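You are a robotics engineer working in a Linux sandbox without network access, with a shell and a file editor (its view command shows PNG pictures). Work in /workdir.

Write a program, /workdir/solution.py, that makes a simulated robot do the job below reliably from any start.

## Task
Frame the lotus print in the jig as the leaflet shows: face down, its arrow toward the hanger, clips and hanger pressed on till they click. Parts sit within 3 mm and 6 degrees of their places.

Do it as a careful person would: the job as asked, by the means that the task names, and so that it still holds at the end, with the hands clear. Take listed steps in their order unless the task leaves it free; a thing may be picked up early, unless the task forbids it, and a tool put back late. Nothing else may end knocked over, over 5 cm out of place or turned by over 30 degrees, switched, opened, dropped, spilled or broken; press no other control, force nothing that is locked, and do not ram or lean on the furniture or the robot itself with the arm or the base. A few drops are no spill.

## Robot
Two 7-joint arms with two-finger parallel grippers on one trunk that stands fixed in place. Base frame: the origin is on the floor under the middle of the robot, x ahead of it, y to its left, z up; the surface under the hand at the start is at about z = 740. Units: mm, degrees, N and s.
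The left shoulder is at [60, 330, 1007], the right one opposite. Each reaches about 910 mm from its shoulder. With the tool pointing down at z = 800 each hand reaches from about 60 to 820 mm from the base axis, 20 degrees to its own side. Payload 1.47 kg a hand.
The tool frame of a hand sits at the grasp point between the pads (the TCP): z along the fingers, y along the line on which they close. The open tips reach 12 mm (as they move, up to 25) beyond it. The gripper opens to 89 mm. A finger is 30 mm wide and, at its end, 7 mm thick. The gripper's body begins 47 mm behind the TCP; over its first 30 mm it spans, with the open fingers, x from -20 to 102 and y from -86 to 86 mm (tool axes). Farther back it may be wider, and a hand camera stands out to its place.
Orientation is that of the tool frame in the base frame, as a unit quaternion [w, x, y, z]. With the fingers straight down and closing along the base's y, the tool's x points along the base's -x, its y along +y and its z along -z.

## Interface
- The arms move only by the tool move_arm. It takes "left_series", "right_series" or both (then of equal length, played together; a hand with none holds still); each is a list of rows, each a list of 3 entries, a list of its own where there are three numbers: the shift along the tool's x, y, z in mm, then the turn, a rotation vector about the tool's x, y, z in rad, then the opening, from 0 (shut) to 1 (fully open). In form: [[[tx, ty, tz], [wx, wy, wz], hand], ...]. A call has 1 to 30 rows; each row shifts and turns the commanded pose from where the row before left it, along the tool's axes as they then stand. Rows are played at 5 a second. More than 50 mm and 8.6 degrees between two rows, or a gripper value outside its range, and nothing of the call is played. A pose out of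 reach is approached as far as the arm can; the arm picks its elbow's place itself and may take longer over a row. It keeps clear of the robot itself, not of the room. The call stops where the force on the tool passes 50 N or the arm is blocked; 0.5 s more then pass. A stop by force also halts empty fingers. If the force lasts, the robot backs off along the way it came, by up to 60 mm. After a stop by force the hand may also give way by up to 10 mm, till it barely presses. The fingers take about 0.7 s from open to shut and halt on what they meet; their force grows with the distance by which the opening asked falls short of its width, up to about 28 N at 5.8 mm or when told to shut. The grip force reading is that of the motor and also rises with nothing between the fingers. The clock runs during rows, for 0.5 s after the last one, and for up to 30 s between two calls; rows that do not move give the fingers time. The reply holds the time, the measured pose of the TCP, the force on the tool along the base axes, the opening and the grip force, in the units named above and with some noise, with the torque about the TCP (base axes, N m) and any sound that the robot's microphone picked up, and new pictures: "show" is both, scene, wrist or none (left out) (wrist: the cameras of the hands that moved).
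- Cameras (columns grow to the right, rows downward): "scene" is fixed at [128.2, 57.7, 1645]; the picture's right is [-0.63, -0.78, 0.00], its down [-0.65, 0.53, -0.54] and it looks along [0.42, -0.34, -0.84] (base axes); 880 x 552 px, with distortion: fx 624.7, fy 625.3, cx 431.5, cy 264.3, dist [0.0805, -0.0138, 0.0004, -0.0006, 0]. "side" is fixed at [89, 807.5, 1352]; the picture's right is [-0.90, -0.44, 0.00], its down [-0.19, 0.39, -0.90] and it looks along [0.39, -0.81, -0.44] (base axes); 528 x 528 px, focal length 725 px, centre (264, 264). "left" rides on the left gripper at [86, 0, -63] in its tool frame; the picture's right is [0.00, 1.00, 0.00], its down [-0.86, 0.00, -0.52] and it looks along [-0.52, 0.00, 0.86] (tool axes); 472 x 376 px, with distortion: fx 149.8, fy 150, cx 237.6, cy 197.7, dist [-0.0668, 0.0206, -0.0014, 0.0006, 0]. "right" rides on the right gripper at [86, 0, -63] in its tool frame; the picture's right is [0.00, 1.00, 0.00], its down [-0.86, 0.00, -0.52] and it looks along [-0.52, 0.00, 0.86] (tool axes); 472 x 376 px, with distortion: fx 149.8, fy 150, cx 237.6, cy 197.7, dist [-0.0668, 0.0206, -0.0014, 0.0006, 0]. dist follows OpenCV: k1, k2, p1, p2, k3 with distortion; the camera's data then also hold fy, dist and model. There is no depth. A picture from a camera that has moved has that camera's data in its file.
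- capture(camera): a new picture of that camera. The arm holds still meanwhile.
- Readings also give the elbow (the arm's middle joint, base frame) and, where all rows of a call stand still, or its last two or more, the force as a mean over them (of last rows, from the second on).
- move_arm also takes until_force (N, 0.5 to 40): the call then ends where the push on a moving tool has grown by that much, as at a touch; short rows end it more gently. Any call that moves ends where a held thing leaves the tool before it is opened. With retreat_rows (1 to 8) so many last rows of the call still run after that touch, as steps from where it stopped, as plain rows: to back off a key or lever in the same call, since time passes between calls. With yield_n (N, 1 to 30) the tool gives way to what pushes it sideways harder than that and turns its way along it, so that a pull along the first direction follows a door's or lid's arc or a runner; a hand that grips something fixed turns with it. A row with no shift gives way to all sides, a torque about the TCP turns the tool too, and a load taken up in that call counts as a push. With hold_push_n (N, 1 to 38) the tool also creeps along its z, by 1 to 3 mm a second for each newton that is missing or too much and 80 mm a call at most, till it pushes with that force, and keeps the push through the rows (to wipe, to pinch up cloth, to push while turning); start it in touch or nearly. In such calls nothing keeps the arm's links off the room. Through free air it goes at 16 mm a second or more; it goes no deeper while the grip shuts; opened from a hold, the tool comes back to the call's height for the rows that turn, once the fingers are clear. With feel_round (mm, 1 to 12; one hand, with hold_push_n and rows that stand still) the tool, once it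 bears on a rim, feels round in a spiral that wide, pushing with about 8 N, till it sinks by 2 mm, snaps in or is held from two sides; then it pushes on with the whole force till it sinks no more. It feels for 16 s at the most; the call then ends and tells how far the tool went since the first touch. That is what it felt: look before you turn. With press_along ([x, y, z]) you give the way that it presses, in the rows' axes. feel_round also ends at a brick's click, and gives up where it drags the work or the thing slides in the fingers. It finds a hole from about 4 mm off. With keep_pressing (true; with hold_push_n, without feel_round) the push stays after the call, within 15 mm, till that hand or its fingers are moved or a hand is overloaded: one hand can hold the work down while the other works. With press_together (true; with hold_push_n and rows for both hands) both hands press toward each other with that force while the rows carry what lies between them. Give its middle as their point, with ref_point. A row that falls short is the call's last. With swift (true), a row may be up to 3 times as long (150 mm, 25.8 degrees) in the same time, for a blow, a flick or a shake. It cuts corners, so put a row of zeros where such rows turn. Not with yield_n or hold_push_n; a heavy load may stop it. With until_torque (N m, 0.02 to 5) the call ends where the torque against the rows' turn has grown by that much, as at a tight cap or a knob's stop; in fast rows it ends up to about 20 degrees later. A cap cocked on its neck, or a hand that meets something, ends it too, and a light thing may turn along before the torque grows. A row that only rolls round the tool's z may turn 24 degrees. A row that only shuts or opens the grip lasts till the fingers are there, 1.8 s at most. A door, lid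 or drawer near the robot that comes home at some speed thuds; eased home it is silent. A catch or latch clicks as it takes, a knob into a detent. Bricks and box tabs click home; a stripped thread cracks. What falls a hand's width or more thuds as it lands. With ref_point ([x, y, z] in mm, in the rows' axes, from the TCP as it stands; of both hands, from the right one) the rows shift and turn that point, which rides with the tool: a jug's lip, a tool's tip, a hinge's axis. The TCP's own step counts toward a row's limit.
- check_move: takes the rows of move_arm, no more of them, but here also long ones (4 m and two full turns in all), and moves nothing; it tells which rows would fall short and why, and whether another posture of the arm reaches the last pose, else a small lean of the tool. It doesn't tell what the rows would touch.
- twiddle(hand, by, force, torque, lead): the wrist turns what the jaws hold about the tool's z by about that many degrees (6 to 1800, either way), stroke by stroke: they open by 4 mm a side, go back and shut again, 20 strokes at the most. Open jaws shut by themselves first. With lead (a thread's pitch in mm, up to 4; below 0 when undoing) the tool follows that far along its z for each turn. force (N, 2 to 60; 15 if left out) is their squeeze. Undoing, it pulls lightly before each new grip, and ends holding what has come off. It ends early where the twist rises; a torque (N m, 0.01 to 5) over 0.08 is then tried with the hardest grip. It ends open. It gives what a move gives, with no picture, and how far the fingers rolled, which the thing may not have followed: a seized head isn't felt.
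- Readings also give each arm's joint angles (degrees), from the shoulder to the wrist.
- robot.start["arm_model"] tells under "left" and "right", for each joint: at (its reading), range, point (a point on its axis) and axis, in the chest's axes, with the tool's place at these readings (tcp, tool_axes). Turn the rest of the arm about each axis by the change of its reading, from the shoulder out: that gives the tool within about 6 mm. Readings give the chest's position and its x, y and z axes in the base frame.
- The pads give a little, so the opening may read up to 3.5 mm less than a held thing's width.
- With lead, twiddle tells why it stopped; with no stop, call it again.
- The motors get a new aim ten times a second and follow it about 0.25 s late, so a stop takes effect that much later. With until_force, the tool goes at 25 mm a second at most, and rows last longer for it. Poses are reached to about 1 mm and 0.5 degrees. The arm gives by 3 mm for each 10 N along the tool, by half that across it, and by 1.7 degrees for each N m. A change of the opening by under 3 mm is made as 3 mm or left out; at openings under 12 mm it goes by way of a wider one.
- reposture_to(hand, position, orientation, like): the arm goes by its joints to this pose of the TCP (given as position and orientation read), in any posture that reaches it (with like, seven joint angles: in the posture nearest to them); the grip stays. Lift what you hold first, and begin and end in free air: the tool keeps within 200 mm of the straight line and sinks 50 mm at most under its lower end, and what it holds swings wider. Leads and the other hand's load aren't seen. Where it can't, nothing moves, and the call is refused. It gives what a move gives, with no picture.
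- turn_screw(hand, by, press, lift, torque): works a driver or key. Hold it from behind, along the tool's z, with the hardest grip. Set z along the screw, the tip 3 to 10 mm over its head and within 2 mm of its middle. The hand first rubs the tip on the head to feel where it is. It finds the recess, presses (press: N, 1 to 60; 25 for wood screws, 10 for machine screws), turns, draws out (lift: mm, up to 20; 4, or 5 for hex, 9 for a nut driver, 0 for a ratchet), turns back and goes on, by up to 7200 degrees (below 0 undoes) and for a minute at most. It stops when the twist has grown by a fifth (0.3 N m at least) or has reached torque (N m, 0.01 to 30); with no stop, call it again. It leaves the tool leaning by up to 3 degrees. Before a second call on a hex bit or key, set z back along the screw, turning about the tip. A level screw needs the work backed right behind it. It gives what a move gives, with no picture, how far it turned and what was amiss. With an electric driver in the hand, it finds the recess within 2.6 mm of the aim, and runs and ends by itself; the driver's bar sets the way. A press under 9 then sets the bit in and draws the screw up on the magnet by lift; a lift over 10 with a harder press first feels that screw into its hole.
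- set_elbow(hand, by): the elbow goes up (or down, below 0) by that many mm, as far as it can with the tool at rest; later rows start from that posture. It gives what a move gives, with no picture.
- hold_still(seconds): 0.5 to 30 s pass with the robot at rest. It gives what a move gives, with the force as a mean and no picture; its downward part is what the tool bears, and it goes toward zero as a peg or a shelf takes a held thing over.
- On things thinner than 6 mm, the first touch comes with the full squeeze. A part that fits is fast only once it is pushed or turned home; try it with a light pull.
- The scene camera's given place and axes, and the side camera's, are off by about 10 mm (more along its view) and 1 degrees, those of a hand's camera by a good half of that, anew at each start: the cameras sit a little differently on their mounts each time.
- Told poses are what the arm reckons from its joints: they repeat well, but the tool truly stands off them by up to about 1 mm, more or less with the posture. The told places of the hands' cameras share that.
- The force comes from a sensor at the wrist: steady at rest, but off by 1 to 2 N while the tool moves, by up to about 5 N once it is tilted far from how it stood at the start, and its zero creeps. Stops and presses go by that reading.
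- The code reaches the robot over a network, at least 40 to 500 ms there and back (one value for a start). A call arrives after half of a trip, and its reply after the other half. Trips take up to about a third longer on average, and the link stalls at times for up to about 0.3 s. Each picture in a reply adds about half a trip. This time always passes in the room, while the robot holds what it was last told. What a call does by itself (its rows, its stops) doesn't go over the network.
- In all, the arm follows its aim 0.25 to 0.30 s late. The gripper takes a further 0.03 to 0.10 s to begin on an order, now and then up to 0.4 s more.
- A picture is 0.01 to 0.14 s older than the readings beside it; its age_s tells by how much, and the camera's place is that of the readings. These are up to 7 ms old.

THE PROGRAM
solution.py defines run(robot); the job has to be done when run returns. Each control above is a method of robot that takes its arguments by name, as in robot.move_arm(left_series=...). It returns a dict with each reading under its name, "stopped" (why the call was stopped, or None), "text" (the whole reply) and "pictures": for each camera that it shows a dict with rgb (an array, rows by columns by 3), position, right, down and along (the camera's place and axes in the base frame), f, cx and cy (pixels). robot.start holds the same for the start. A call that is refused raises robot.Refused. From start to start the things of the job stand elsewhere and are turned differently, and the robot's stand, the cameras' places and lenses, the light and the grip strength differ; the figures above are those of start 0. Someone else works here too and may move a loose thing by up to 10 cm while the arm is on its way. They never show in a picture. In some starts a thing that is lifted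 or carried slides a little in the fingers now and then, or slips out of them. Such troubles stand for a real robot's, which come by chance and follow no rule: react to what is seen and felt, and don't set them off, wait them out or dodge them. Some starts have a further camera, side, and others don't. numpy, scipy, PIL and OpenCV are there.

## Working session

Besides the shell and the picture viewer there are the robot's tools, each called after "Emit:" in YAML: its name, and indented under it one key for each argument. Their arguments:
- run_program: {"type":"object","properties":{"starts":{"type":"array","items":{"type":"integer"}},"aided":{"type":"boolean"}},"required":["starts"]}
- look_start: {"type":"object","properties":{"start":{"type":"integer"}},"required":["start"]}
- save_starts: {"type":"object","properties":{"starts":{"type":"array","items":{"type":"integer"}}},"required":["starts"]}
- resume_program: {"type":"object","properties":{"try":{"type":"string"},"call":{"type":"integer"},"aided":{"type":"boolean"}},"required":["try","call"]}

Start 0 reads:
time_s: 0.0
left_position: [462.2, -22.5, 1004.7]
left_orientation: [0.0, 0.0, 1.0, 0.0]
left_ft_force: [0.0, 0.0, 0.0]
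left_moment: [0.0, 0.0, 0.0]
left_grip_width: 88.8
left_finger_force: 0.0
left_joint angles: [25.3, 11.9, 17.8, 96.7, -3.8, 72.0, -136.1]
left_elbow: [152.0, 268.9, 1283.0]
right_position: [442.5, -481.5, 1080.9]
right_orientation: [0.001, -0.001, 1.0, 0.0]
right_ft_force: [0.0, 0.0, 0.0]
right_moment: [0.0, 0.0, 0.0]
right_grip_width: 88.8
right_finger_force: 0.0
right_joint angles: [-70.3, -18.3, 40.9, 111.7, 12.0, 82.4, 147.6]
right_elbow: [73.9, -267.0, 1298.0]
chest position: [0.2, -0.0, 1007.0]
chest axes: [[1.0, 0.0004, 0.0], [-0.0004, 1.0, 0.0], [0.0, 0.0, 1.0]]
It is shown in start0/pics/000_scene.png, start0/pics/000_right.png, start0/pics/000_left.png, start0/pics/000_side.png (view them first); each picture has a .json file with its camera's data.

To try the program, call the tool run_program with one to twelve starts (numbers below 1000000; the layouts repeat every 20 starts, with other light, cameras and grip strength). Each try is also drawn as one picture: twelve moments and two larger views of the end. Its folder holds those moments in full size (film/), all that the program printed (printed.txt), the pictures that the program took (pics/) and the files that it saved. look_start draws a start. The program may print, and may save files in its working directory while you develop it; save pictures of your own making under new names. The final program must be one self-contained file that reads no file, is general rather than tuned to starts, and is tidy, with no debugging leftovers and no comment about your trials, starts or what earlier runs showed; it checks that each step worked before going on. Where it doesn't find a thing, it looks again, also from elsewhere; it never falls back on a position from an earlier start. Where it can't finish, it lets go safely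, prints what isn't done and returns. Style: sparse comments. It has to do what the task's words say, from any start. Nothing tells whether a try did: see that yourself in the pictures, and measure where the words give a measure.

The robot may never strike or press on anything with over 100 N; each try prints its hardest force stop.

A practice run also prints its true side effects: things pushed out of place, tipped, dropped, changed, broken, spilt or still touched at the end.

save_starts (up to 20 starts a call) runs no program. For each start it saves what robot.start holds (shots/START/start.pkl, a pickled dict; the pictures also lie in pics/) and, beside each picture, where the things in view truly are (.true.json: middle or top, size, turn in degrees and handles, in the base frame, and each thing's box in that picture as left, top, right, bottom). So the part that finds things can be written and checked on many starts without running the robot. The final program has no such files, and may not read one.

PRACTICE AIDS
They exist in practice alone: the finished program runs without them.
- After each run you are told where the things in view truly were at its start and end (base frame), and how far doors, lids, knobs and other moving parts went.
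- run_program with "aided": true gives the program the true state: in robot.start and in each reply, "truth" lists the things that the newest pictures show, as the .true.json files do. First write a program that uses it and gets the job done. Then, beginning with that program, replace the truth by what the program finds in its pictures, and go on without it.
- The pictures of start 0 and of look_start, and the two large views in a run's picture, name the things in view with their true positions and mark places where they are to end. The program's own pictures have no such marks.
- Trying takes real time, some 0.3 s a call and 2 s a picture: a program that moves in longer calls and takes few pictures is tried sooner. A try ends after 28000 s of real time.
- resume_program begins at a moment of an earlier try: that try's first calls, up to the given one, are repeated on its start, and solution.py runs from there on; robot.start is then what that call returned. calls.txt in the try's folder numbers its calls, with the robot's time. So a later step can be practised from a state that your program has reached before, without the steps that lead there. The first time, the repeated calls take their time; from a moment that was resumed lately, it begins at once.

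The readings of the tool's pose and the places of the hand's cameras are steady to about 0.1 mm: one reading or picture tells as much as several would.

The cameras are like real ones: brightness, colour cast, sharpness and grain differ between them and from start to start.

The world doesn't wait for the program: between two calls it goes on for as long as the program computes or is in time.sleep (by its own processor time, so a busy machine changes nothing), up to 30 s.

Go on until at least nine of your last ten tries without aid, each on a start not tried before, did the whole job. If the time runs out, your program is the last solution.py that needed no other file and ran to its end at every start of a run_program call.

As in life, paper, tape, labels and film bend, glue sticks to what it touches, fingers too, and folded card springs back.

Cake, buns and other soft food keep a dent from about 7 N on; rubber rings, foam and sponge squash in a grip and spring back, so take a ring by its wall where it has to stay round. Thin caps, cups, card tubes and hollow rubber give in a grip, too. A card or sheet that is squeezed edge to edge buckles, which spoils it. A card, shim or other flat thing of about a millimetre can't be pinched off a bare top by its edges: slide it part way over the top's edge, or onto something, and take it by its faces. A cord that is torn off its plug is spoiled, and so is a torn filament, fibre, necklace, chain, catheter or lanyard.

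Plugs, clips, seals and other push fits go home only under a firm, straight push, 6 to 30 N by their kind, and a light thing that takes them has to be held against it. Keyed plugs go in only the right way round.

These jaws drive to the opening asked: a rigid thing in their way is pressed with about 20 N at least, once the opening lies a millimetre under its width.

```bash
cd /workdir; ls -laR . | head -50; cat start0/pics/*.json; nproc; free -g; python3 -V; pip list 2>/dev/null
```

```text
.:
total 16
drwxr-xr-x  4 agent agent 4096 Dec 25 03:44 .
drwxr-xr-x 22 root  root  4096 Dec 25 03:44 ..
drwxr-xr-x  2 agent agent 4096 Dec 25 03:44 pics
drwxr-xr-x  3 agent agent 4096 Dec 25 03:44 start0

./pics:
total 8
drwxr-xr-x 2 agent agent 4096 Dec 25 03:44 .
drwxr-xr-x 4 agent agent 4096 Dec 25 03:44 ..

./start0:
total 12
drwxr-xr-x 3 agent agent 4096 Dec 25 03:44 .
drwxr-xr-x 4 agent agent 4096 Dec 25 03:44 ..
drwxr-xr-x 2 agent agent 4096 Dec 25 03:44 pics

./start0/pics:
total 1464
drwxr-xr-x 2 agent agent   4096 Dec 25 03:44 .
drwxr-xr-x 3 agent agent   4096 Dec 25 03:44 ..
-rw-r--r-- 1 agent agent    270 Jan  1  1970 000_left.json
-rw-r--r-- 1 agent agent 236149 Jan  1  1970 000_left.png
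-rw-r--r-- 1 agent agent    272 Jan  1  1970 000_right.json
-rw-r--r-- 1 agent agent 276521 Jan  1  1970 000_right.png
-rw-r--r-- 1 agent agent    274 Jan  1  1970 000_scene.json
-rw-r--r-- 1 agent agent 595090 Jan  1  1970 000_scene.png
-rw-r--r-- 1 agent agent    196 Jan  1  1970 000_side.json
-rw-r--r-- 1 agent agent 360121 Jan  1  1970 000_side.png
{"position": [376.0, -22.1, 1068.8], "right": [-0.0008, 1.0, -0.0004], "down": [0.8561, 0.0009, 0.5169], "along": [0.5169, 0.0, -0.8561], "f": 149.8, "cx": 237.6, "cy": 197.7, "fy": 150.0, "dist": [-0.0668, 0.0206, -0.0014, 0.0006, 0], "model": "radial", "age_s": 0.046}{"position": [356.5, -481.7, 1144.3], "right": [-0.001, 1.0, -0.0008], "down": [0.8554, 0.0013, 0.518], "along": [0.518, -0.0001, -0.8554], "f": 149.8, "cx": 237.6, "cy": 197.7, "fy": 150.0, "dist": [-0.0668, 0.0206, -0.0014, 0.0006, 0], "model": "radial", "age_s": 0.033}{"position": [128.2, 57.7, 1645.0], "right": [-0.6279, -0.7783, 0.0], "down": [-0.6535, 0.5272, -0.5431], "along": [0.4227, -0.341, -0.8397], "f": 624.7, "cx": 431.5, "cy": 264.3, "fy": 625.3, "dist": [0.0805, -0.0138, 0.0004, -0.0006, 0], "model": "radial", "age_s": 0.102}{"position": [89.0, 807.5, 1352.0], "right": [-0.9004, -0.4351, 0.0], "down": [-0.1907, 0.3946, -0.8989], "along": [0.3911, -0.8093, -0.4382], "f": 725.3, "cx": 264.0, "cy": 264.0, "age_s": 0.072}2
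               total        used        free      shared  buff/cache   available
Mem:               3           0           3           0           0           3
Swap:              0           0           0
Python 3.13.15
```

View /workdir/start0/pics/000_scene.png

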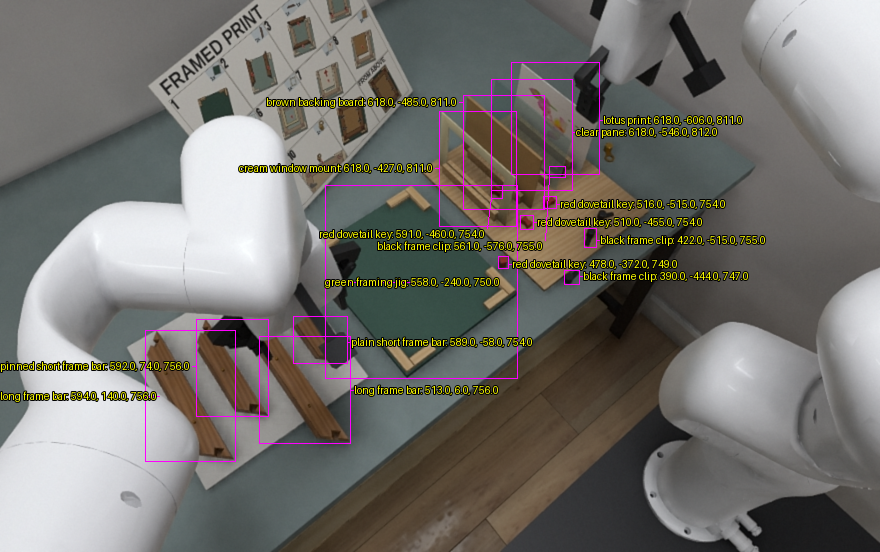

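View /workdir/start0/pics/000_right.png

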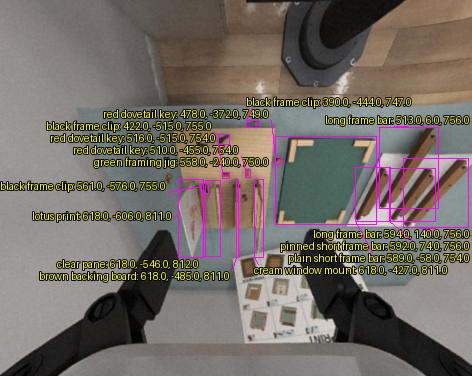

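View /workdir/start0/pics/000_left.png

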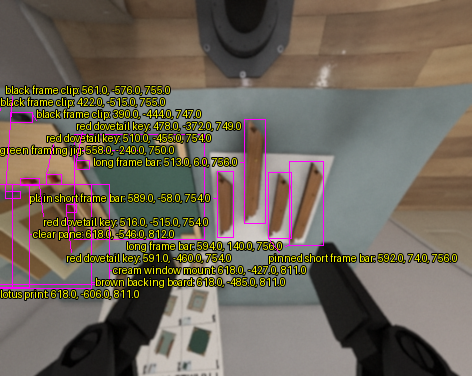

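View /workdir/start0/pics/000_side.png

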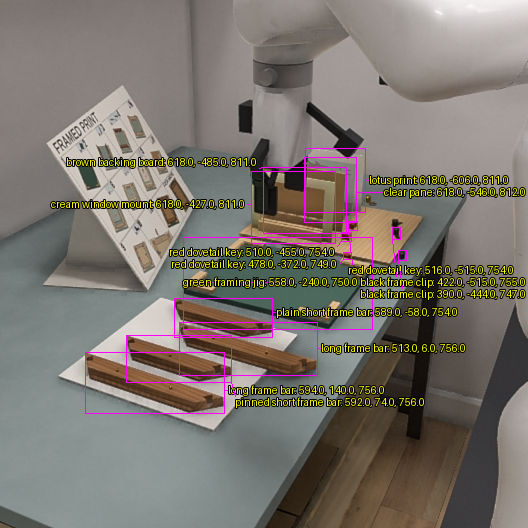

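Emit:
save_starts:
  starts: [0,1,2,3,4,5,6,7,8,9,10,11,12,13,14,15,16,17,18,19]

```text
shots/0: start.pkl, pics/000_scene.true.json, pics/000_right.true.json, pics/000_left.true.json, pics/000_side.true.json
shots/1: start.pkl, pics/000_scene.true.json, pics/000_right.true.json, pics/000_left.true.json, pics/000_side.true.json
shots/2: start.pkl, pics/000_scene.true.json, pics/000_right.true.json, pics/000_left.true.json, pics/000_side.true.json
shots/3: start.pkl, pics/000_scene.true.json, pics/000_right.true.json, pics/000_left.true.json, pics/000_side.true.json
shots/4: start.pkl, pics/000_scene.true.json, pics/000_right.true.json, pics/000_left.true.json, pics/000_side.true.json
shots/5: start.pkl, pics/000_scene.true.json, pics/000_right.true.json, pics/000_left.true.json, pics/000_side.true.json
shots/6: start.pkl, pics/000_scene.true.json, pics/000_right.true.json, pics/000_left.true.json, pics/000_side.true.json
shots/7: start.pkl, pics/000_scene.true.json, pics/000_right.true.json, pics/000_left.true.json, pics/000_side.true.json
shots/8: start.pkl, pics/000_scene.true.json, pics/000_right.true.json, pics/000_left.true.json, pics/000_side.true.json
shots/9: start.pkl, pics/000_scene.true.json, pics/000_right.true.json, pics/000_left.true.json, pics/000_side.true.json
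shots/10: start.pkl, pics/000_scene.true.json, pics/000_right.true.json, pics/000_left.true.json, pics/000_side.true.json
shots/11: start.pkl, pics/000_scene.true.json, pics/000_right.true.json, pics/000_left.true.json, pics/000_side.true.json
shots/12: start.pkl, pics/000_scene.true.json, pics/000_right.true.json, pics/000_left.true.json, pics/000_side.true.json
shots/13: start.pkl, pics/000_scene.true.json, pics/000_right.true.json, pics/000_left.true.json, pics/000_side.true.json
shots/14: start.pkl, pics/000_scene.true.json, pics/000_right.true.json, pics/000_left.true.json, pics/000_side.true.json
shots/15: start.pkl, pics/000_scene.true.json, pics/000_right.true.json, pics/000_left.true.json, pics/000_side.true.json
shots/16: start.pkl, pics/000_scene.true.json, pics/000_right.true.json, pics/000_left.true.json, pics/000_side.true.json
shots/17: start.pkl, pics/000_scene.true.json, pics/000_right.true.json, pics/000_left.true.json, pics/000_side.true.json
shots/18: start.pkl, pics/000_scene.true.json, pics/000_right.true.json, pics/000_left.true.json, pics/000_side.true.json
shots/19: start.pkl, pics/000_scene.true.json, pics/000_right.true.json, pics/000_left.true.json, pics/000_side.true.json
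```

```bash
cd /workdir; ls shots/0 shots/0/pics; cat shots/0/pics/000_scene.true.json; echo; python3 -c "
import pickle
d=pickle.load(open('shots/0/start.pkl','rb'))
for k,v in d.items():
    if k=='pictures':
        for c,p in v.items(): print(c,{a:(b if a!='rgb' else b.shape) for a,b in p.items()})
    else: print(k,':',v)
"
```

```text
shots/0:
pics
start.pkl

shots/0/pics:
000_left.json
000_left.png
000_left.true.json
000_right.json
000_right.png
000_right.true.json
000_scene.json
000_scene.png
000_scene.true.json
000_side.json
000_side.png
000_side.true.json
{"time_s": 0.0, "things": [{"name": "green framing jig", "centre": [558.0, -240.0, 750.0], "size": [223.0, 274.0, 20.0], "yaw": -90.0, "tilt": 0, "foot_top_z": [740.0, 760.0], "box": [325, 185, 517, 378]}, {"name": "long frame bar", "centre": [594.0, 140.0, 756.0], "size": [236.0, 34.0, 21.0], "yaw": -2.0, "tilt": 0, "foot_top_z": [746.0, 767.0], "box": [145, 330, 235, 461]}, {"name": "pinned short frame bar", "centre": [592.0, 74.0, 756.0], "size": [185.0, 34.0, 21.0], "yaw": -2.0, "tilt": 0, "foot_top_z": [746.0, 767.0], "box": [196, 319, 268, 416]}, {"name": "long frame bar", "centre": [513.0, 6.0, 756.0], "size": [236.0, 34.0, 21.0], "yaw": -1.0, "tilt": 0, "foot_top_z": [746.0, 767.0], "box": [259, 336, 350, 443]}, {"name": "plain short frame bar", "centre": [589.0, -58.0, 754.0], "size": [185.0, 34.0, 16.0], "yaw": -2.0, "tilt": 0, "foot_top_z": [746.0, 762.0], "box": [293, 316, 347, 363]}, {"name": "clear pane", "centre": [618.0, -546.0, 812.0], "size": [127.0, 178.0, 3.0], "yaw": 90.0, "tilt": 92, "foot_top_z": [748.0, 875.0], "box": [491, 79, 572, 190]}, {"name": "cream window mount", "centre": [618.0, -427.0, 811.0], "size": [127.0, 178.0, 2.0], "yaw": 90.0, "tilt": 92, "foot_top_z": [748.0, 875.0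], "box": [439, 111, 516, 226]}, {"name": "lotus print", "centre": [618.0, -606.0, 811.0], "size": [127.0, 178.0, 2.0], "yaw": 90.0, "tilt": 92, "foot_top_z": [748.0, 875.0], "box": [511, 62, 599, 174]}, {"name": "brown backing board", "centre": [618.0, -485.0, 811.0], "size": [127.0, 178.0, 4.0], "yaw": 174.0, "tilt": 90, "foot_top_z": [748.0, 875.0], "box": [463, 95, 544, 209]}, {"name": "red dovetail key", "centre": [510.0, -455.0, 754.0], "size": [18.0, 12.0, 12.0], "yaw": 0.0, "tilt": 0, "foot_top_z": [748.0, 760.0], "box": [520, 215, 533, 229]}, {"name": "red dovetail key", "centre": [516.0, -515.0, 754.0], "size": [18.0, 12.0, 12.0], "yaw": 87.0, "tilt": 0, "foot_top_z": [748.0, 760.0], "box": [543, 196, 556, 208]}, {"name": "red dovetail key", "centre": [591.0, -460.0, 754.0], "size": [18.0, 12.0, 12.0], "yaw": -160.0, "tilt": 0, "foot_top_z": [748.0, 760.0], "box": [491, 185, 502, 198]}, {"name": "red dovetail key", "centre": [478.0, -372.0, 749.0], "size": [18.0, 12.0, 12.0], "yaw": -122.0, "tilt": 90, "foot_top_z": [740.0, 758.0], "box": [498, 256, 508, 268]}, {"name": "black frame clip", "centre": [422.0, -515.0, 755.0], "size": [14.0, 31.0, 14.0], "yaw": 30.0, "tilt": 0, "foot_top_z": [748.0, 762.0], "box": [584, 228, 596, 247]}, {"name": "black frame clip", "centre": [390.0, -444.0, 747.0], "size": [14.0, 31.0, 14.0], "yaw": -176.0, "tilt": 0, "foot_top_z": [740.0, 754.0], "box": [564, 270, 579, 284]}, {"name": "black frame clip", "centre": [561.0, -576.0, 755.0], "size": [14.0, 31.0, 14.0], "yaw": -78.0, "tilt": 0, "foot_top_z": [748.0, 762.0], "box": [549, 166, 565, 177]}]}
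stopped : None
text : time_s: 0.0
left_position: [462.2, -22.5, 1004.7]
left_orientation: [0.0, 0.0, 1.0, 0.0]
left_ft_force: [0.0, 0.0, 0.0]
left_moment: [0.0, 0.0, 0.0]
left_grip_width: 88.8
left_finger_force: 0.0
left_joint angles: [25.3, 11.9, 17.8, 96.7, -3.8, 72.0, -136.1]
left_elbow: [152.0, 268.9, 1283.0]
right_position: [442.5, -481.5, 1080.9]
right_orientation: [0.001, -0.001, 1.0, 0.0]
right_ft_force: [0.0, 0.0, 0.0]
right_moment: [0.0, 0.0, 0.0]
right_grip_width: 88.8
right_finger_force: 0.0
right_joint angles: [-70.3, -18.3, 40.9, 111.7, 12.0, 82.4, 147.6]
right_elbow: [73.9, -267.0, 1298.0]
chest position: [0.2, -0.0, 1007.0]
chest axes: [[1.0, 0.0004, 0.0], [-0.0004, 1.0, 0.0], [0.0, 0.0, 1.0]]
time_s : 0.0
left_position : [462.2, -22.5, 1004.7]
left_orientation : [0.0, 0.0, 1.0, 0.0]
left_ft_force : [0.0, 0.0, 0.0]
left_moment : [0.0, 0.0, 0.0]
left_grip_width : 88.8
left_finger_force : 0.0
left_joint angles : [25.3, 11.9, 17.8, 96.7, -3.8, 72.0, -136.1]
left_elbow : [152.0, 268.9, 1283.0]
right_position : [442.5, -481.5, 1080.9]
right_orientation : [0.001, -0.001, 1.0, 0.0]
right_ft_force : [0.0, 0.0, 0.0]
right_moment : [0.0, 0.0, 0.0]
right_grip_width : 88.8
right_finger_force : 0.0
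right_joint angles : [-70.3, -18.3, 40.9, 111.7, 12.0, 82.4, 147.6]
right_elbow : [73.9, -267.0, 1298.0]
chest position : [0.2, -0.0, 1007.0]
chest axes : [[1.0, 0.0004, 0.0], [-0.0004, 1.0, 0.0], [0.0, 0.0, 1.0]]
scene {'position': array([ 128.2,   57.7, 1645. ]), 'right': array([-0.6279, -0.7783,  0.    ]), 'down': array([-0.6535,  0.5272, -0.5431]), 'along': array([ 0.4227, -0.341 , -0.8397]), 'f': 624.7, 'cx': 431.5, 'cy': 264.3, 'fy': 625.3, 'dist': array([ 0.0805, -0.0138,  0.0004, -0.0006,  0.    ]), 'model': 'radial', 'age_s': 0.102, 'rgb': (552, 880, 3)}
right {'position': array([ 356.5, -481.7, 1144.3]), 'right': array([-1.e-03,  1.e+00, -8.e-04]), 'down': array([0.8554, 0.0013, 0.518 ]), 'along': array([ 5.180e-01, -1.000e-04, -8.554e-01]), 'f': 149.8, 'cx': 237.6, 'cy': 197.7, 'fy': 150.0, 'dist': array([-0.0668,  0.0206, -0.0014,  0.0006,  0.    ]), 'model': 'radial', 'age_s': 0.033, 'rgb': (376, 472, 3)}
left {'position': array([ 376. ,  -22.1, 1068.8]), 'right': array([-8.e-04,  1.e+00, -4.e-04]), 'down': array([0.8561, 0.0009, 0.5169]), 'along': array([ 0.5169,  0.    , -0.8561]), 'f': 149.8, 'cx': 237.6, 'cy': 197.7, 'fy': 150.0, 'dist': array([-0.0668,  0.0206, -0.0014,  0.0006,  0.    ]), 'model': 'radial', 'age_s': 0.046, 'rgb': (376, 472, 3)}
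side {'position': array([  89. ,  807.5, 1352. ]), 'right': array([-0.9004, -0.4351,  0.    ]), 'down': array([-0.1907,  0.3946, -0.8989]), 'along': array([ 0.3911, -0.8093, -0.4382]), 'f': 725.3, 'cx': 264.0, 'cy': 264.0, 'age_s': 0.072, 'rgb': (528, 528, 3)}
arm_model : {'left': {'at': [25.28, 11.88, 17.81, 96.66, -3.79, 72.05, -136.08], 'range': [[-175.0, 175.0], [-116.0, 118.0], [-175.0, 175.0], [-3.0, 181.0], [-175.0, 175.0], [-95.0, 178.0], [-175.0, 175.0]], 'point': [[60.0, 330.0, 0.0], [60.0, 330.0, 0.0], [114.5, 304.2, 286.7], [151.9, 268.8, 276.4], [407.4, 30.1, 244.5], [407.4, 30.1, 244.5], [462.2, -22.7, 147.5]], 'axis': [[0.0, 0.0, -1.0], [0.427, 0.9043, 0.0], [-0.1862, 0.0879, -0.9786], [0.6772, 0.7331, -0.063], [-0.6854, 0.6597, 0.3082], [0.6934, 0.7206, -0.0002], [0.0001, 0.0002, 1.0]], 'slides': [False, False, False, False, False, False, False], 'tcp': [462.2, -22.7, -2.3], 'tool_axes': [[-1.0, -0.0003, 0.0001], [-0.0003, 1.0, -0.0002], [-0.0001, -0.0002, -1.0]]}, 'right': {'at': [-70.25, -18.27, 40.95, 111.74, 11.98, 82.36, 147.6], 'range': [[-175.0, 175.0], [-116.0, 118.0], [-175.0, 175.0], [-3.0, 181.0], [-175.0, 175.0], [-95.0, 178.0], [-175.0, 175.0]], 'point': [[60.0, -330.0, 0.0], [60.0, -330.0, 0.0], [29.0, -243.6, 278.2], [74.1, -267.4, 290.7], [377.9, -440.9, 320.7], [377.9, -440.9, 320.7], [442.2, -481.6, 223.7]], 'axis': [[0.0, 0.0, 1.0], [0.9412, 0.3379, 0.0], [-0.1059, 0.295, 0.9496], [0.5006, 0.841, -0.2054], [0.8373, -0.5306, -0.1319], [0.5353, 0.8447, 0.0004], [0.0012, -0.0003, -1.0]], 'slides': [False, False, False, False, False, False, False], 'tcp': [442.4, -481.7, 73.9], 'tool_axes': [[-1.0, -0.0007, -0.0012], [-0.0007, 1.0, -0.0003], [0.0012, -0.0003, -1.0]]}}
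```

View /workdir/shots/0/pics/000_scene.png

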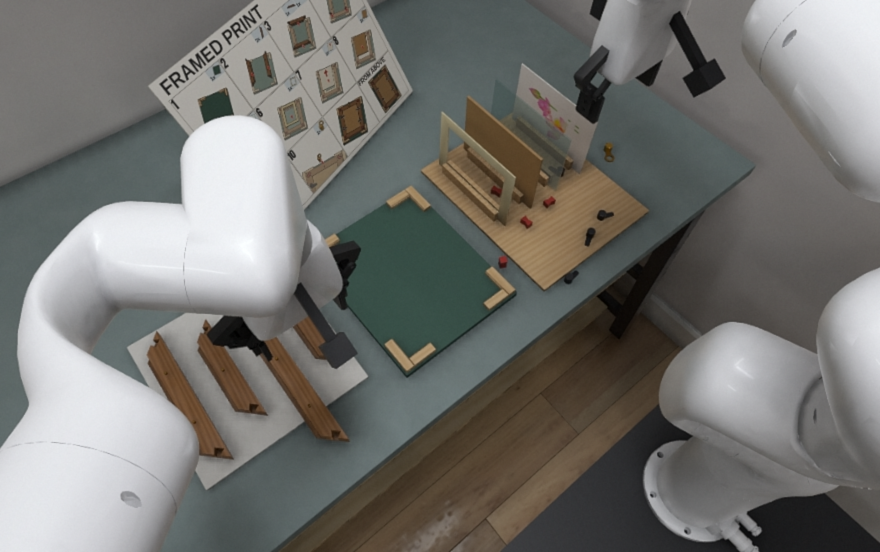

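```bash
cd /workdir; mkdir -p v; python3 -c "
import json,glob
for s in range(20):
    th={}
    seen=[]
    for f in sorted(glob.glob(f'shots/{s}/pics/*.true.json')):
        for t in json.load(open(f))['things']:
            k=(t['name'],tuple(t['centre']))
            if k not in th: th[k]=t
    print('START',s, [f.split('_')[-1] for f in sorted(glob.glob(f'shots/{s}/pics/*.png'))])
    for k in sorted(th):
        t=th[k]; print('   ',t['name'],t['centre'],t['size'],t['yaw'],t['tilt'],t['foot_top_z'], {a:b for a,b in t.items() if a not in ('name','centre','size','yaw','tilt','foot_top_z','box')} or '')
" > v/all_truth.txt; head -120 v/all_truth.txt
python3 -c "
from PIL import Image
for g in range(5):
    W=Image.new('RGB',(1760,1104))
    for i in range(4):
        im=Image.open(f'/workdir/shots/{g*4+i}/pics/000_scene.png'); W.paste(im,((i%2)*880,(i//2)*552))
    W.save(f'/workdir/v/scenes{g}.png')
"
```

```text
START 0 ['left.png', 'right.png', 'scene.png', 'side.png']
    black frame clip [390.0, -444.0, 747.0] [14.0, 31.0, 14.0] -176.0 0 [740.0, 754.0] 
    black frame clip [422.0, -515.0, 755.0] [14.0, 31.0, 14.0] 30.0 0 [748.0, 762.0] 
    black frame clip [561.0, -576.0, 755.0] [14.0, 31.0, 14.0] -78.0 0 [748.0, 762.0] 
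    brown backing board [618.0, -485.0, 811.0] [127.0, 178.0, 4.0] 174.0 90 [748.0, 875.0] 
    clear pane [618.0, -546.0, 812.0] [127.0, 178.0, 3.0] 90.0 92 [748.0, 875.0] 
    cream window mount [618.0, -427.0, 811.0] [127.0, 178.0, 2.0] 90.0 92 [748.0, 875.0] 
    green framing jig [558.0, -240.0, 750.0] [223.0, 274.0, 20.0] -90.0 0 [740.0, 760.0] 
    long frame bar [513.0, 6.0, 756.0] [236.0, 34.0, 21.0] -1.0 0 [746.0, 767.0] 
    long frame bar [594.0, 140.0, 756.0] [236.0, 34.0, 21.0] -2.0 0 [746.0, 767.0] 
    lotus print [618.0, -606.0, 811.0] [127.0, 178.0, 2.0] 90.0 92 [748.0, 875.0] 
    pinned short frame bar [592.0, 74.0, 756.0] [185.0, 34.0, 21.0] -2.0 0 [746.0, 767.0] 
    plain short frame bar [589.0, -58.0, 754.0] [185.0, 34.0, 16.0] -2.0 0 [746.0, 762.0] 
    red dovetail key [478.0, -372.0, 749.0] [18.0, 12.0, 12.0] -122.0 90 [740.0, 758.0] 
    red dovetail key [510.0, -455.0, 754.0] [18.0, 12.0, 12.0] 0.0 0 [748.0, 760.0] 
    red dovetail key [516.0, -515.0, 754.0] [18.0, 12.0, 12.0] 87.0 0 [748.0, 760.0] 
    red dovetail key [591.0, -460.0, 754.0] [18.0, 12.0, 12.0] -160.0 0 [748.0, 760.0] 
START 1 ['left.png', 'right.png', 'scene.png', 'side.png']
    black frame clip [342.0, -647.0, 747.0] [14.0, 31.0, 14.0] -172.0 0 [740.0, 754.0] 
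    black frame clip [396.0, -431.0, 747.0] [14.0, 31.0, 14.0] -90.0 0 [740.0, 754.0] 
    black frame clip [438.0, -475.0, 755.0] [14.0, 31.0, 14.0] 126.0 0 [748.0, 762.0] 
    brown backing board [568.0, -535.0, 811.0] [127.0, 178.0, 4.0] 174.0 90 [748.0, 875.0] 
    clear pane [568.0, -597.0, 812.0] [127.0, 178.0, 3.0] 90.0 92 [748.0, 875.0] 
    cream window mount [568.0, -477.0, 811.0] [127.0, 178.0, 2.0] 90.0 92 [748.0, 875.0] 
    green framing jig [508.0, -290.0, 750.0] [223.0, 274.0, 20.0] -90.0 0 [740.0, 760.0] 
    long frame bar [498.0, -39.0, 756.0] [236.0, 34.0, 21.0] -3.0 0 [746.0, 767.0] 
    long frame bar [506.0, 93.0, 756.0] [236.0, 34.0, 21.0] -3.0 0 [746.0, 767.0] 
    lotus print [568.0, -657.0, 811.0] [127.0, 178.0, 2.0] 90.0 92 [748.0, 875.0] 
    pinned short frame bar [502.0, 27.0, 756.0] [185.0, 34.0, 21.0] -3.0 0 [746.0, 767.0] 
    plain short frame bar [495.0, -105.0, 754.0] [185.0, 34.0, 16.0] -3.0 0 [746.0, 762.0] 
    red dovetail key [334.0, -534.0, 746.0] [18.0, 12.0, 12.0] -109.0 0 [740.0, 752.0] 
    red dovetail key [373.0, -559.0, 754.0] [18.0, 12.0, 12.0] 0.0 0 [748.0, 760.0] 
    red dovetail key [434.0, -566.0, 754.0] [18.0, 12.0, 12.0] 43.0 0 [748.0, 760.0] 
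    red dovetail key [527.0, -619.0, 754.0] [18.0, 12.0, 12.0] -1.0 0 [748.0, 760.0] 
START 2 ['left.png', 'right.png', 'scene.png', 'side.png']
    black frame clip [441.0, -649.0, 747.0] [14.0, 31.0, 14.0] -172.0 0 [740.0, 754.0] 
    black frame clip [528.0, -512.0, 755.0] [14.0, 31.0, 14.0] -90.0 0 [748.0, 762.0] 
    black frame clip [552.0, -445.0, 755.0] [14.0, 31.0, 14.0] 67.0 0 [748.0, 762.0] 
    brown backing board [668.0, -535.0, 811.0] [127.0, 178.0, 4.0] 176.0 90 [748.0, 875.0] 
    clear pane [668.0, -597.0, 812.0] [127.0, 178.0, 3.0] 90.0 92 [748.0, 875.0] 
    cream window mount [668.0, -477.0, 811.0] [127.0, 178.0, 2.0] 90.0 92 [748.0, 875.0] 
    green framing jig [608.0, -290.0, 750.0] [223.0, 274.0, 20.0] -90.0 0 [740.0, 760.0] 
    long frame bar [643.0, -34.0, 756.0] [236.0, 34.0, 21.0] -9.0 0 [746.0, 767.0] 
    long frame bar [664.0, 96.0, 756.0] [236.0, 34.0, 21.0] -9.0 0 [746.0, 767.0] 
    lotus print [668.0, -657.0, 811.0] [127.0, 178.0, 2.0] 90.0 92 [748.0, 875.0] 
    pinned short frame bar [639.0, 31.0, 756.0] [185.0, 34.0, 21.0] 172.0 0 [746.0, 767.0] 
    plain short frame bar [633.0, -99.0, 754.0] [185.0, 34.0, 16.0] -9.0 0 [746.0, 762.0] 
    red dovetail key [451.0, -516.0, 754.0] [18.0, 12.0, 12.0] -161.0 0 [748.0, 760.0] 
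    red dovetail key [489.0, -607.0, 754.0] [18.0, 12.0, 12.0] -28.0 0 [748.0, 760.0] 
    red dovetail key [512.0, -472.0, 754.0] [18.0, 12.0, 12.0] -91.0 0 [748.0, 760.0] 
    red dovetail key [538.0, -612.0, 754.0] [18.0, 12.0, 12.0] -108.0 0 [748.0, 760.0] 
START 3 ['left.png', 'right.png', 'scene.png', 'side.png']
    black frame clip [446.0, -376.0, 755.0] [14.0, 31.0, 14.0] 75.0 0 [748.0, 762.0] 
    black frame clip [463.0, -419.0, 755.0] [14.0, 31.0, 14.0] 105.0 0 [748.0, 762.0] 
    black frame clip [507.0, -341.0, 755.0] [14.0, 31.0, 14.0] -67.0 0 [748.0, 762.0] 
    brown backing board [592.0, -436.0, 811.0] [127.0, 178.0, 4.0] 175.0 90 [748.0, 875.0] 
    clear pane [589.0, -498.0, 812.0] [127.0, 178.0, 3.0] 88.0 92 [748.0, 875.0] 
    cream window mount [594.0, -378.0, 811.0] [127.0, 178.0, 2.0] 88.0 92 [748.0, 875.0] 
    green framing jig [558.0, -190.0, 750.0] [223.0, 274.0, 20.0] -90.0 0 [740.0, 760.0] 
    long frame bar [560.0, 196.0, 756.0] [236.0, 34.0, 21.0] 10.0 0 [746.0, 767.0] 
    long frame bar [582.0, 66.0, 756.0] [236.0, 34.0, 21.0] 10.0 0 [746.0, 767.0] 
    lotus print [587.0, -558.0, 811.0] [127.0, 178.0, 2.0] 88.0 92 [748.0, 875.0] 
    pinned short frame bar [571.0, 131.0, 756.0] [185.0, 34.0, 21.0] 10.0 0 [746.0, 767.0] 
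    plain short frame bar [562.0, -5.0, 754.0] [185.0, 34.0, 16.0] -171.0 0 [746.0, 762.0] 
    red dovetail key [398.0, -520.0, 754.0] [18.0, 12.0, 12.0] -87.0 0 [748.0, 760.0] 
    red dovetail key [418.0, -315.0, 746.0] [18.0, 12.0, 12.0] 169.0 90 [740.0, 752.0] 
    red dovetail key [458.0, -457.0, 754.0] [18.0, 12.0, 12.0] -21.0 0 [748.0, 760.0] 
    red dovetail key [573.0, -408.0, 754.0] [18.0, 12.0, 12.0] 107.0 0 [748.0, 760.0] 
START 4 ['left.png', 'right.png', 'scene.png', 'side.png']
    black frame clip [354.0, -418.0, 755.0] [14.0, 31.0, 14.0] -156.0 0 [748.0, 762.0] 
    black frame clip [448.0, -468.0, 755.0] [14.0, 31.0, 14.0] -159.0 0 [748.0, 762.0] 
    black frame clip [576.0, -408.0, 755.0] [14.0, 31.0, 14.0] 84.0 0 [748.0, 762.0] 
    brown backing board [568.0, -435.0, 811.0] [127.0, 178.0, 4.0] 175.0 90 [748.0, 875.0] 
    clear pane [568.0, -497.0, 812.0] [127.0, 178.0, 3.0] 90.0 92 [748.0, 875.0] 
    cream window mount [568.0, -377.0, 811.0] [127.0, 178.0, 2.0] 90.0 92 [748.0, 875.0] 
    green framing jig [508.0, -190.0, 750.0] [223.0, 274.0, 20.0] -90.0 0 [740.0, 760.0] 
    long frame bar [478.0, 61.0, 756.0] [236.0, 34.0, 21.0] -8.0 0 [746.0, 767.0] 
    long frame bar [497.0, 191.0, 756.0] [236.0, 34.0, 21.0] -8.0 0 [746.0, 767.0] 
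    lotus print [568.0, -557.0, 811.0] [127.0, 178.0, 2.0] 90.0 92 [748.0, 875.0] 
    pinned short frame bar [488.0, 126.0, 756.0] [185.0, 34.0, 21.0] -8.0 0 [746.0, 767.0] 
    plain short frame bar [469.0, -5.0, 754.0] [185.0, 34.0, 16.0] -8.0 0 [746.0, 762.0] 
    red dovetail key [354.0, -377.0, 754.0] [18.0, 12.0, 12.0] 135.0 0 [748.0, 760.0] 
    red dovetail key [371.0, -331.0, 746.0] [18.0, 12.0, 12.0] -16.0 0 [740.0, 752.0] 
    red dovetail key [388.0, -543.0, 754.0] [18.0, 12.0, 12.0] 11.0 0 [748.0, 760.0] 
    red dovetail key [452.0, -331.0, 746.0] [18.0, 12.0, 12.0] -175.0 90 [740.0, 752.0] 
START 5 ['left.png', 'right.png', 'scene.png', 'side.png']
    black frame clip [371.0, -558.0, 746.0] [14.0, 31.0, 14.0] 112.0 90 [737.0, 755.0] 
    black frame clip [464.0, -439.0, 755.0] [14.0, 31.0, 14.0] -80.0 0 [748.0, 762.0] 
    black frame clip [505.0, -467.0, 755.0] [14.0, 31.0, 14.0] 167.0 0 [748.0, 762.0] 
    brown backing board [618.0, -485.0, 811.0] [127.0, 178.0, 4.0] 178.0 90 [748.0, 875.0] 
    clear pane [618.0, -547.0, 812.0] [127.0, 178.0, 3.0] 90.0 92 [748.0, 875.0] 
    cream window mount [618.0, -427.0, 811.0] [127.0, 178.0, 2.0] 90.0 92 [748.0, 875.0] 
    green framing jig [558.0, -240.0, 750.0] [223.0, 274.0, 20.0] -90.0 0 [740.0, 760.0] 
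    long frame bar [534.0, -5.0, 756.0] [236.0, 34.0, 21.0] -4.0 0 [746.0, 767.0] 
    long frame bar [544.0, 126.0, 756.0] [236.0, 34.0, 21.0] -4.0 0 [746.0, 767.0] 
    lotus print [618.0, -607.0, 811.0] [127.0, 178.0, 2.0] 90.0 92 [748.0, 875.0] 
    pinned short frame bar [539.0, 61.0, 756.0] [185.0, 34.0, 21.0] -4.0 0 [746.0, 767.0] 
    plain short frame bar [529.0, -71.0, 754.0] [185.0, 34.0, 16.0] -4.0 0 [746.0, 762.0] 
    red dovetail key [378.0, -468.0, 746.0] [18.0, 12.0, 12.0] -78.0 90 [740.0, 752.0] 
    red dovetail key [426.0, -391.0, 754.0] [18.0, 12.0, 12.0] -179.0 0 [748.0, 760.0] 
    red dovetail key [522.0, -577.0, 754.0] [18.0, 12.0, 12.0] -133.0 0 [748.0, 760.0] 
    red dovetail key [572.0, -396.0, 754.0] [18.0, 12.0, 12.0] 128.0 0 [748.0, 760.0] 
START 6 ['left.png', 'right.png', 'scene.png', 'side.png']
    black frame clip [403.0, -542.0, 755.0] [14.0, 31.0, 14.0] -158.0 0 [748.0, 762.0] 
    black frame clip [485.0, -319.0, 746.0] [14.0, 31.0, 14.0] -1.0 90 [737.0, 755.0] 
    black frame clip [501.0, -412.0, 755.0] [14.0, 31.0, 14.0] 140.0 0 [748.0, 762.0] 
    brown backing board [618.0, -435.0, 811.0] [127.0, 178.0, 4.0] 176.0 90 [748.0, 875.0] 
    clear pane [618.0, -497.0, 812.0] [127.0, 178.0, 3.0] 90.0 92 [748.0, 875.0] 
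    cream window mount [618.0, -377.0, 811.0] [127.0, 178.0, 2.0] 90.0 92 [748.0, 875.0] 
    green framing jig [558.0, -190.0, 750.0] [223.0, 274.0, 20.0] -90.0 0 [740.0, 760.0] 
    long frame bar [559.0, 62.0, 756.0] [236.0, 34.0, 21.0] -4.0 0 [746.0, 767.0] 
    long frame bar [569.0, 194.0, 756.0] [236.0, 34.0, 21.0] -4.0 0 [746.0, 767.0] 
    lotus print [618.0, -557.0, 811.0] [127.0, 178.0, 2.0] 90.0 92 [748.0, 875.0] 
    pinned short frame bar [564.0, 128.0, 756.0] [185.0, 34.0, 21.0] -4.0 0 [746.0, 767.0] 
    plain short frame bar [554.0, -4.0, 754.0] [185.0, 34.0, 16.0] -4.0 0 [746.0, 762.0] 
    red dovetail key [390.0, -361.0, 746.0] [18.0, 12.0, 12.0] -85.0 0 [740.0, 752.0] 
    red dovetail key [440.0, -352.0, 754.0] [18.0, 12.0, 12.0] -90.0 0 [748.0, 760.0] 
    red dovetail key [451.0, -413.0, 754.0] [18.0, 12.0, 12.0] -32.0 0 [748.0, 760.0] 
    red dovetail key [554.0, -459.0, 754.0] [18.0, 12.0, 12.0] -172.0 0 [748.0, 760.0] 
START 7 ['left.png', 'right.png', 'scene.png', 'side.png']
```

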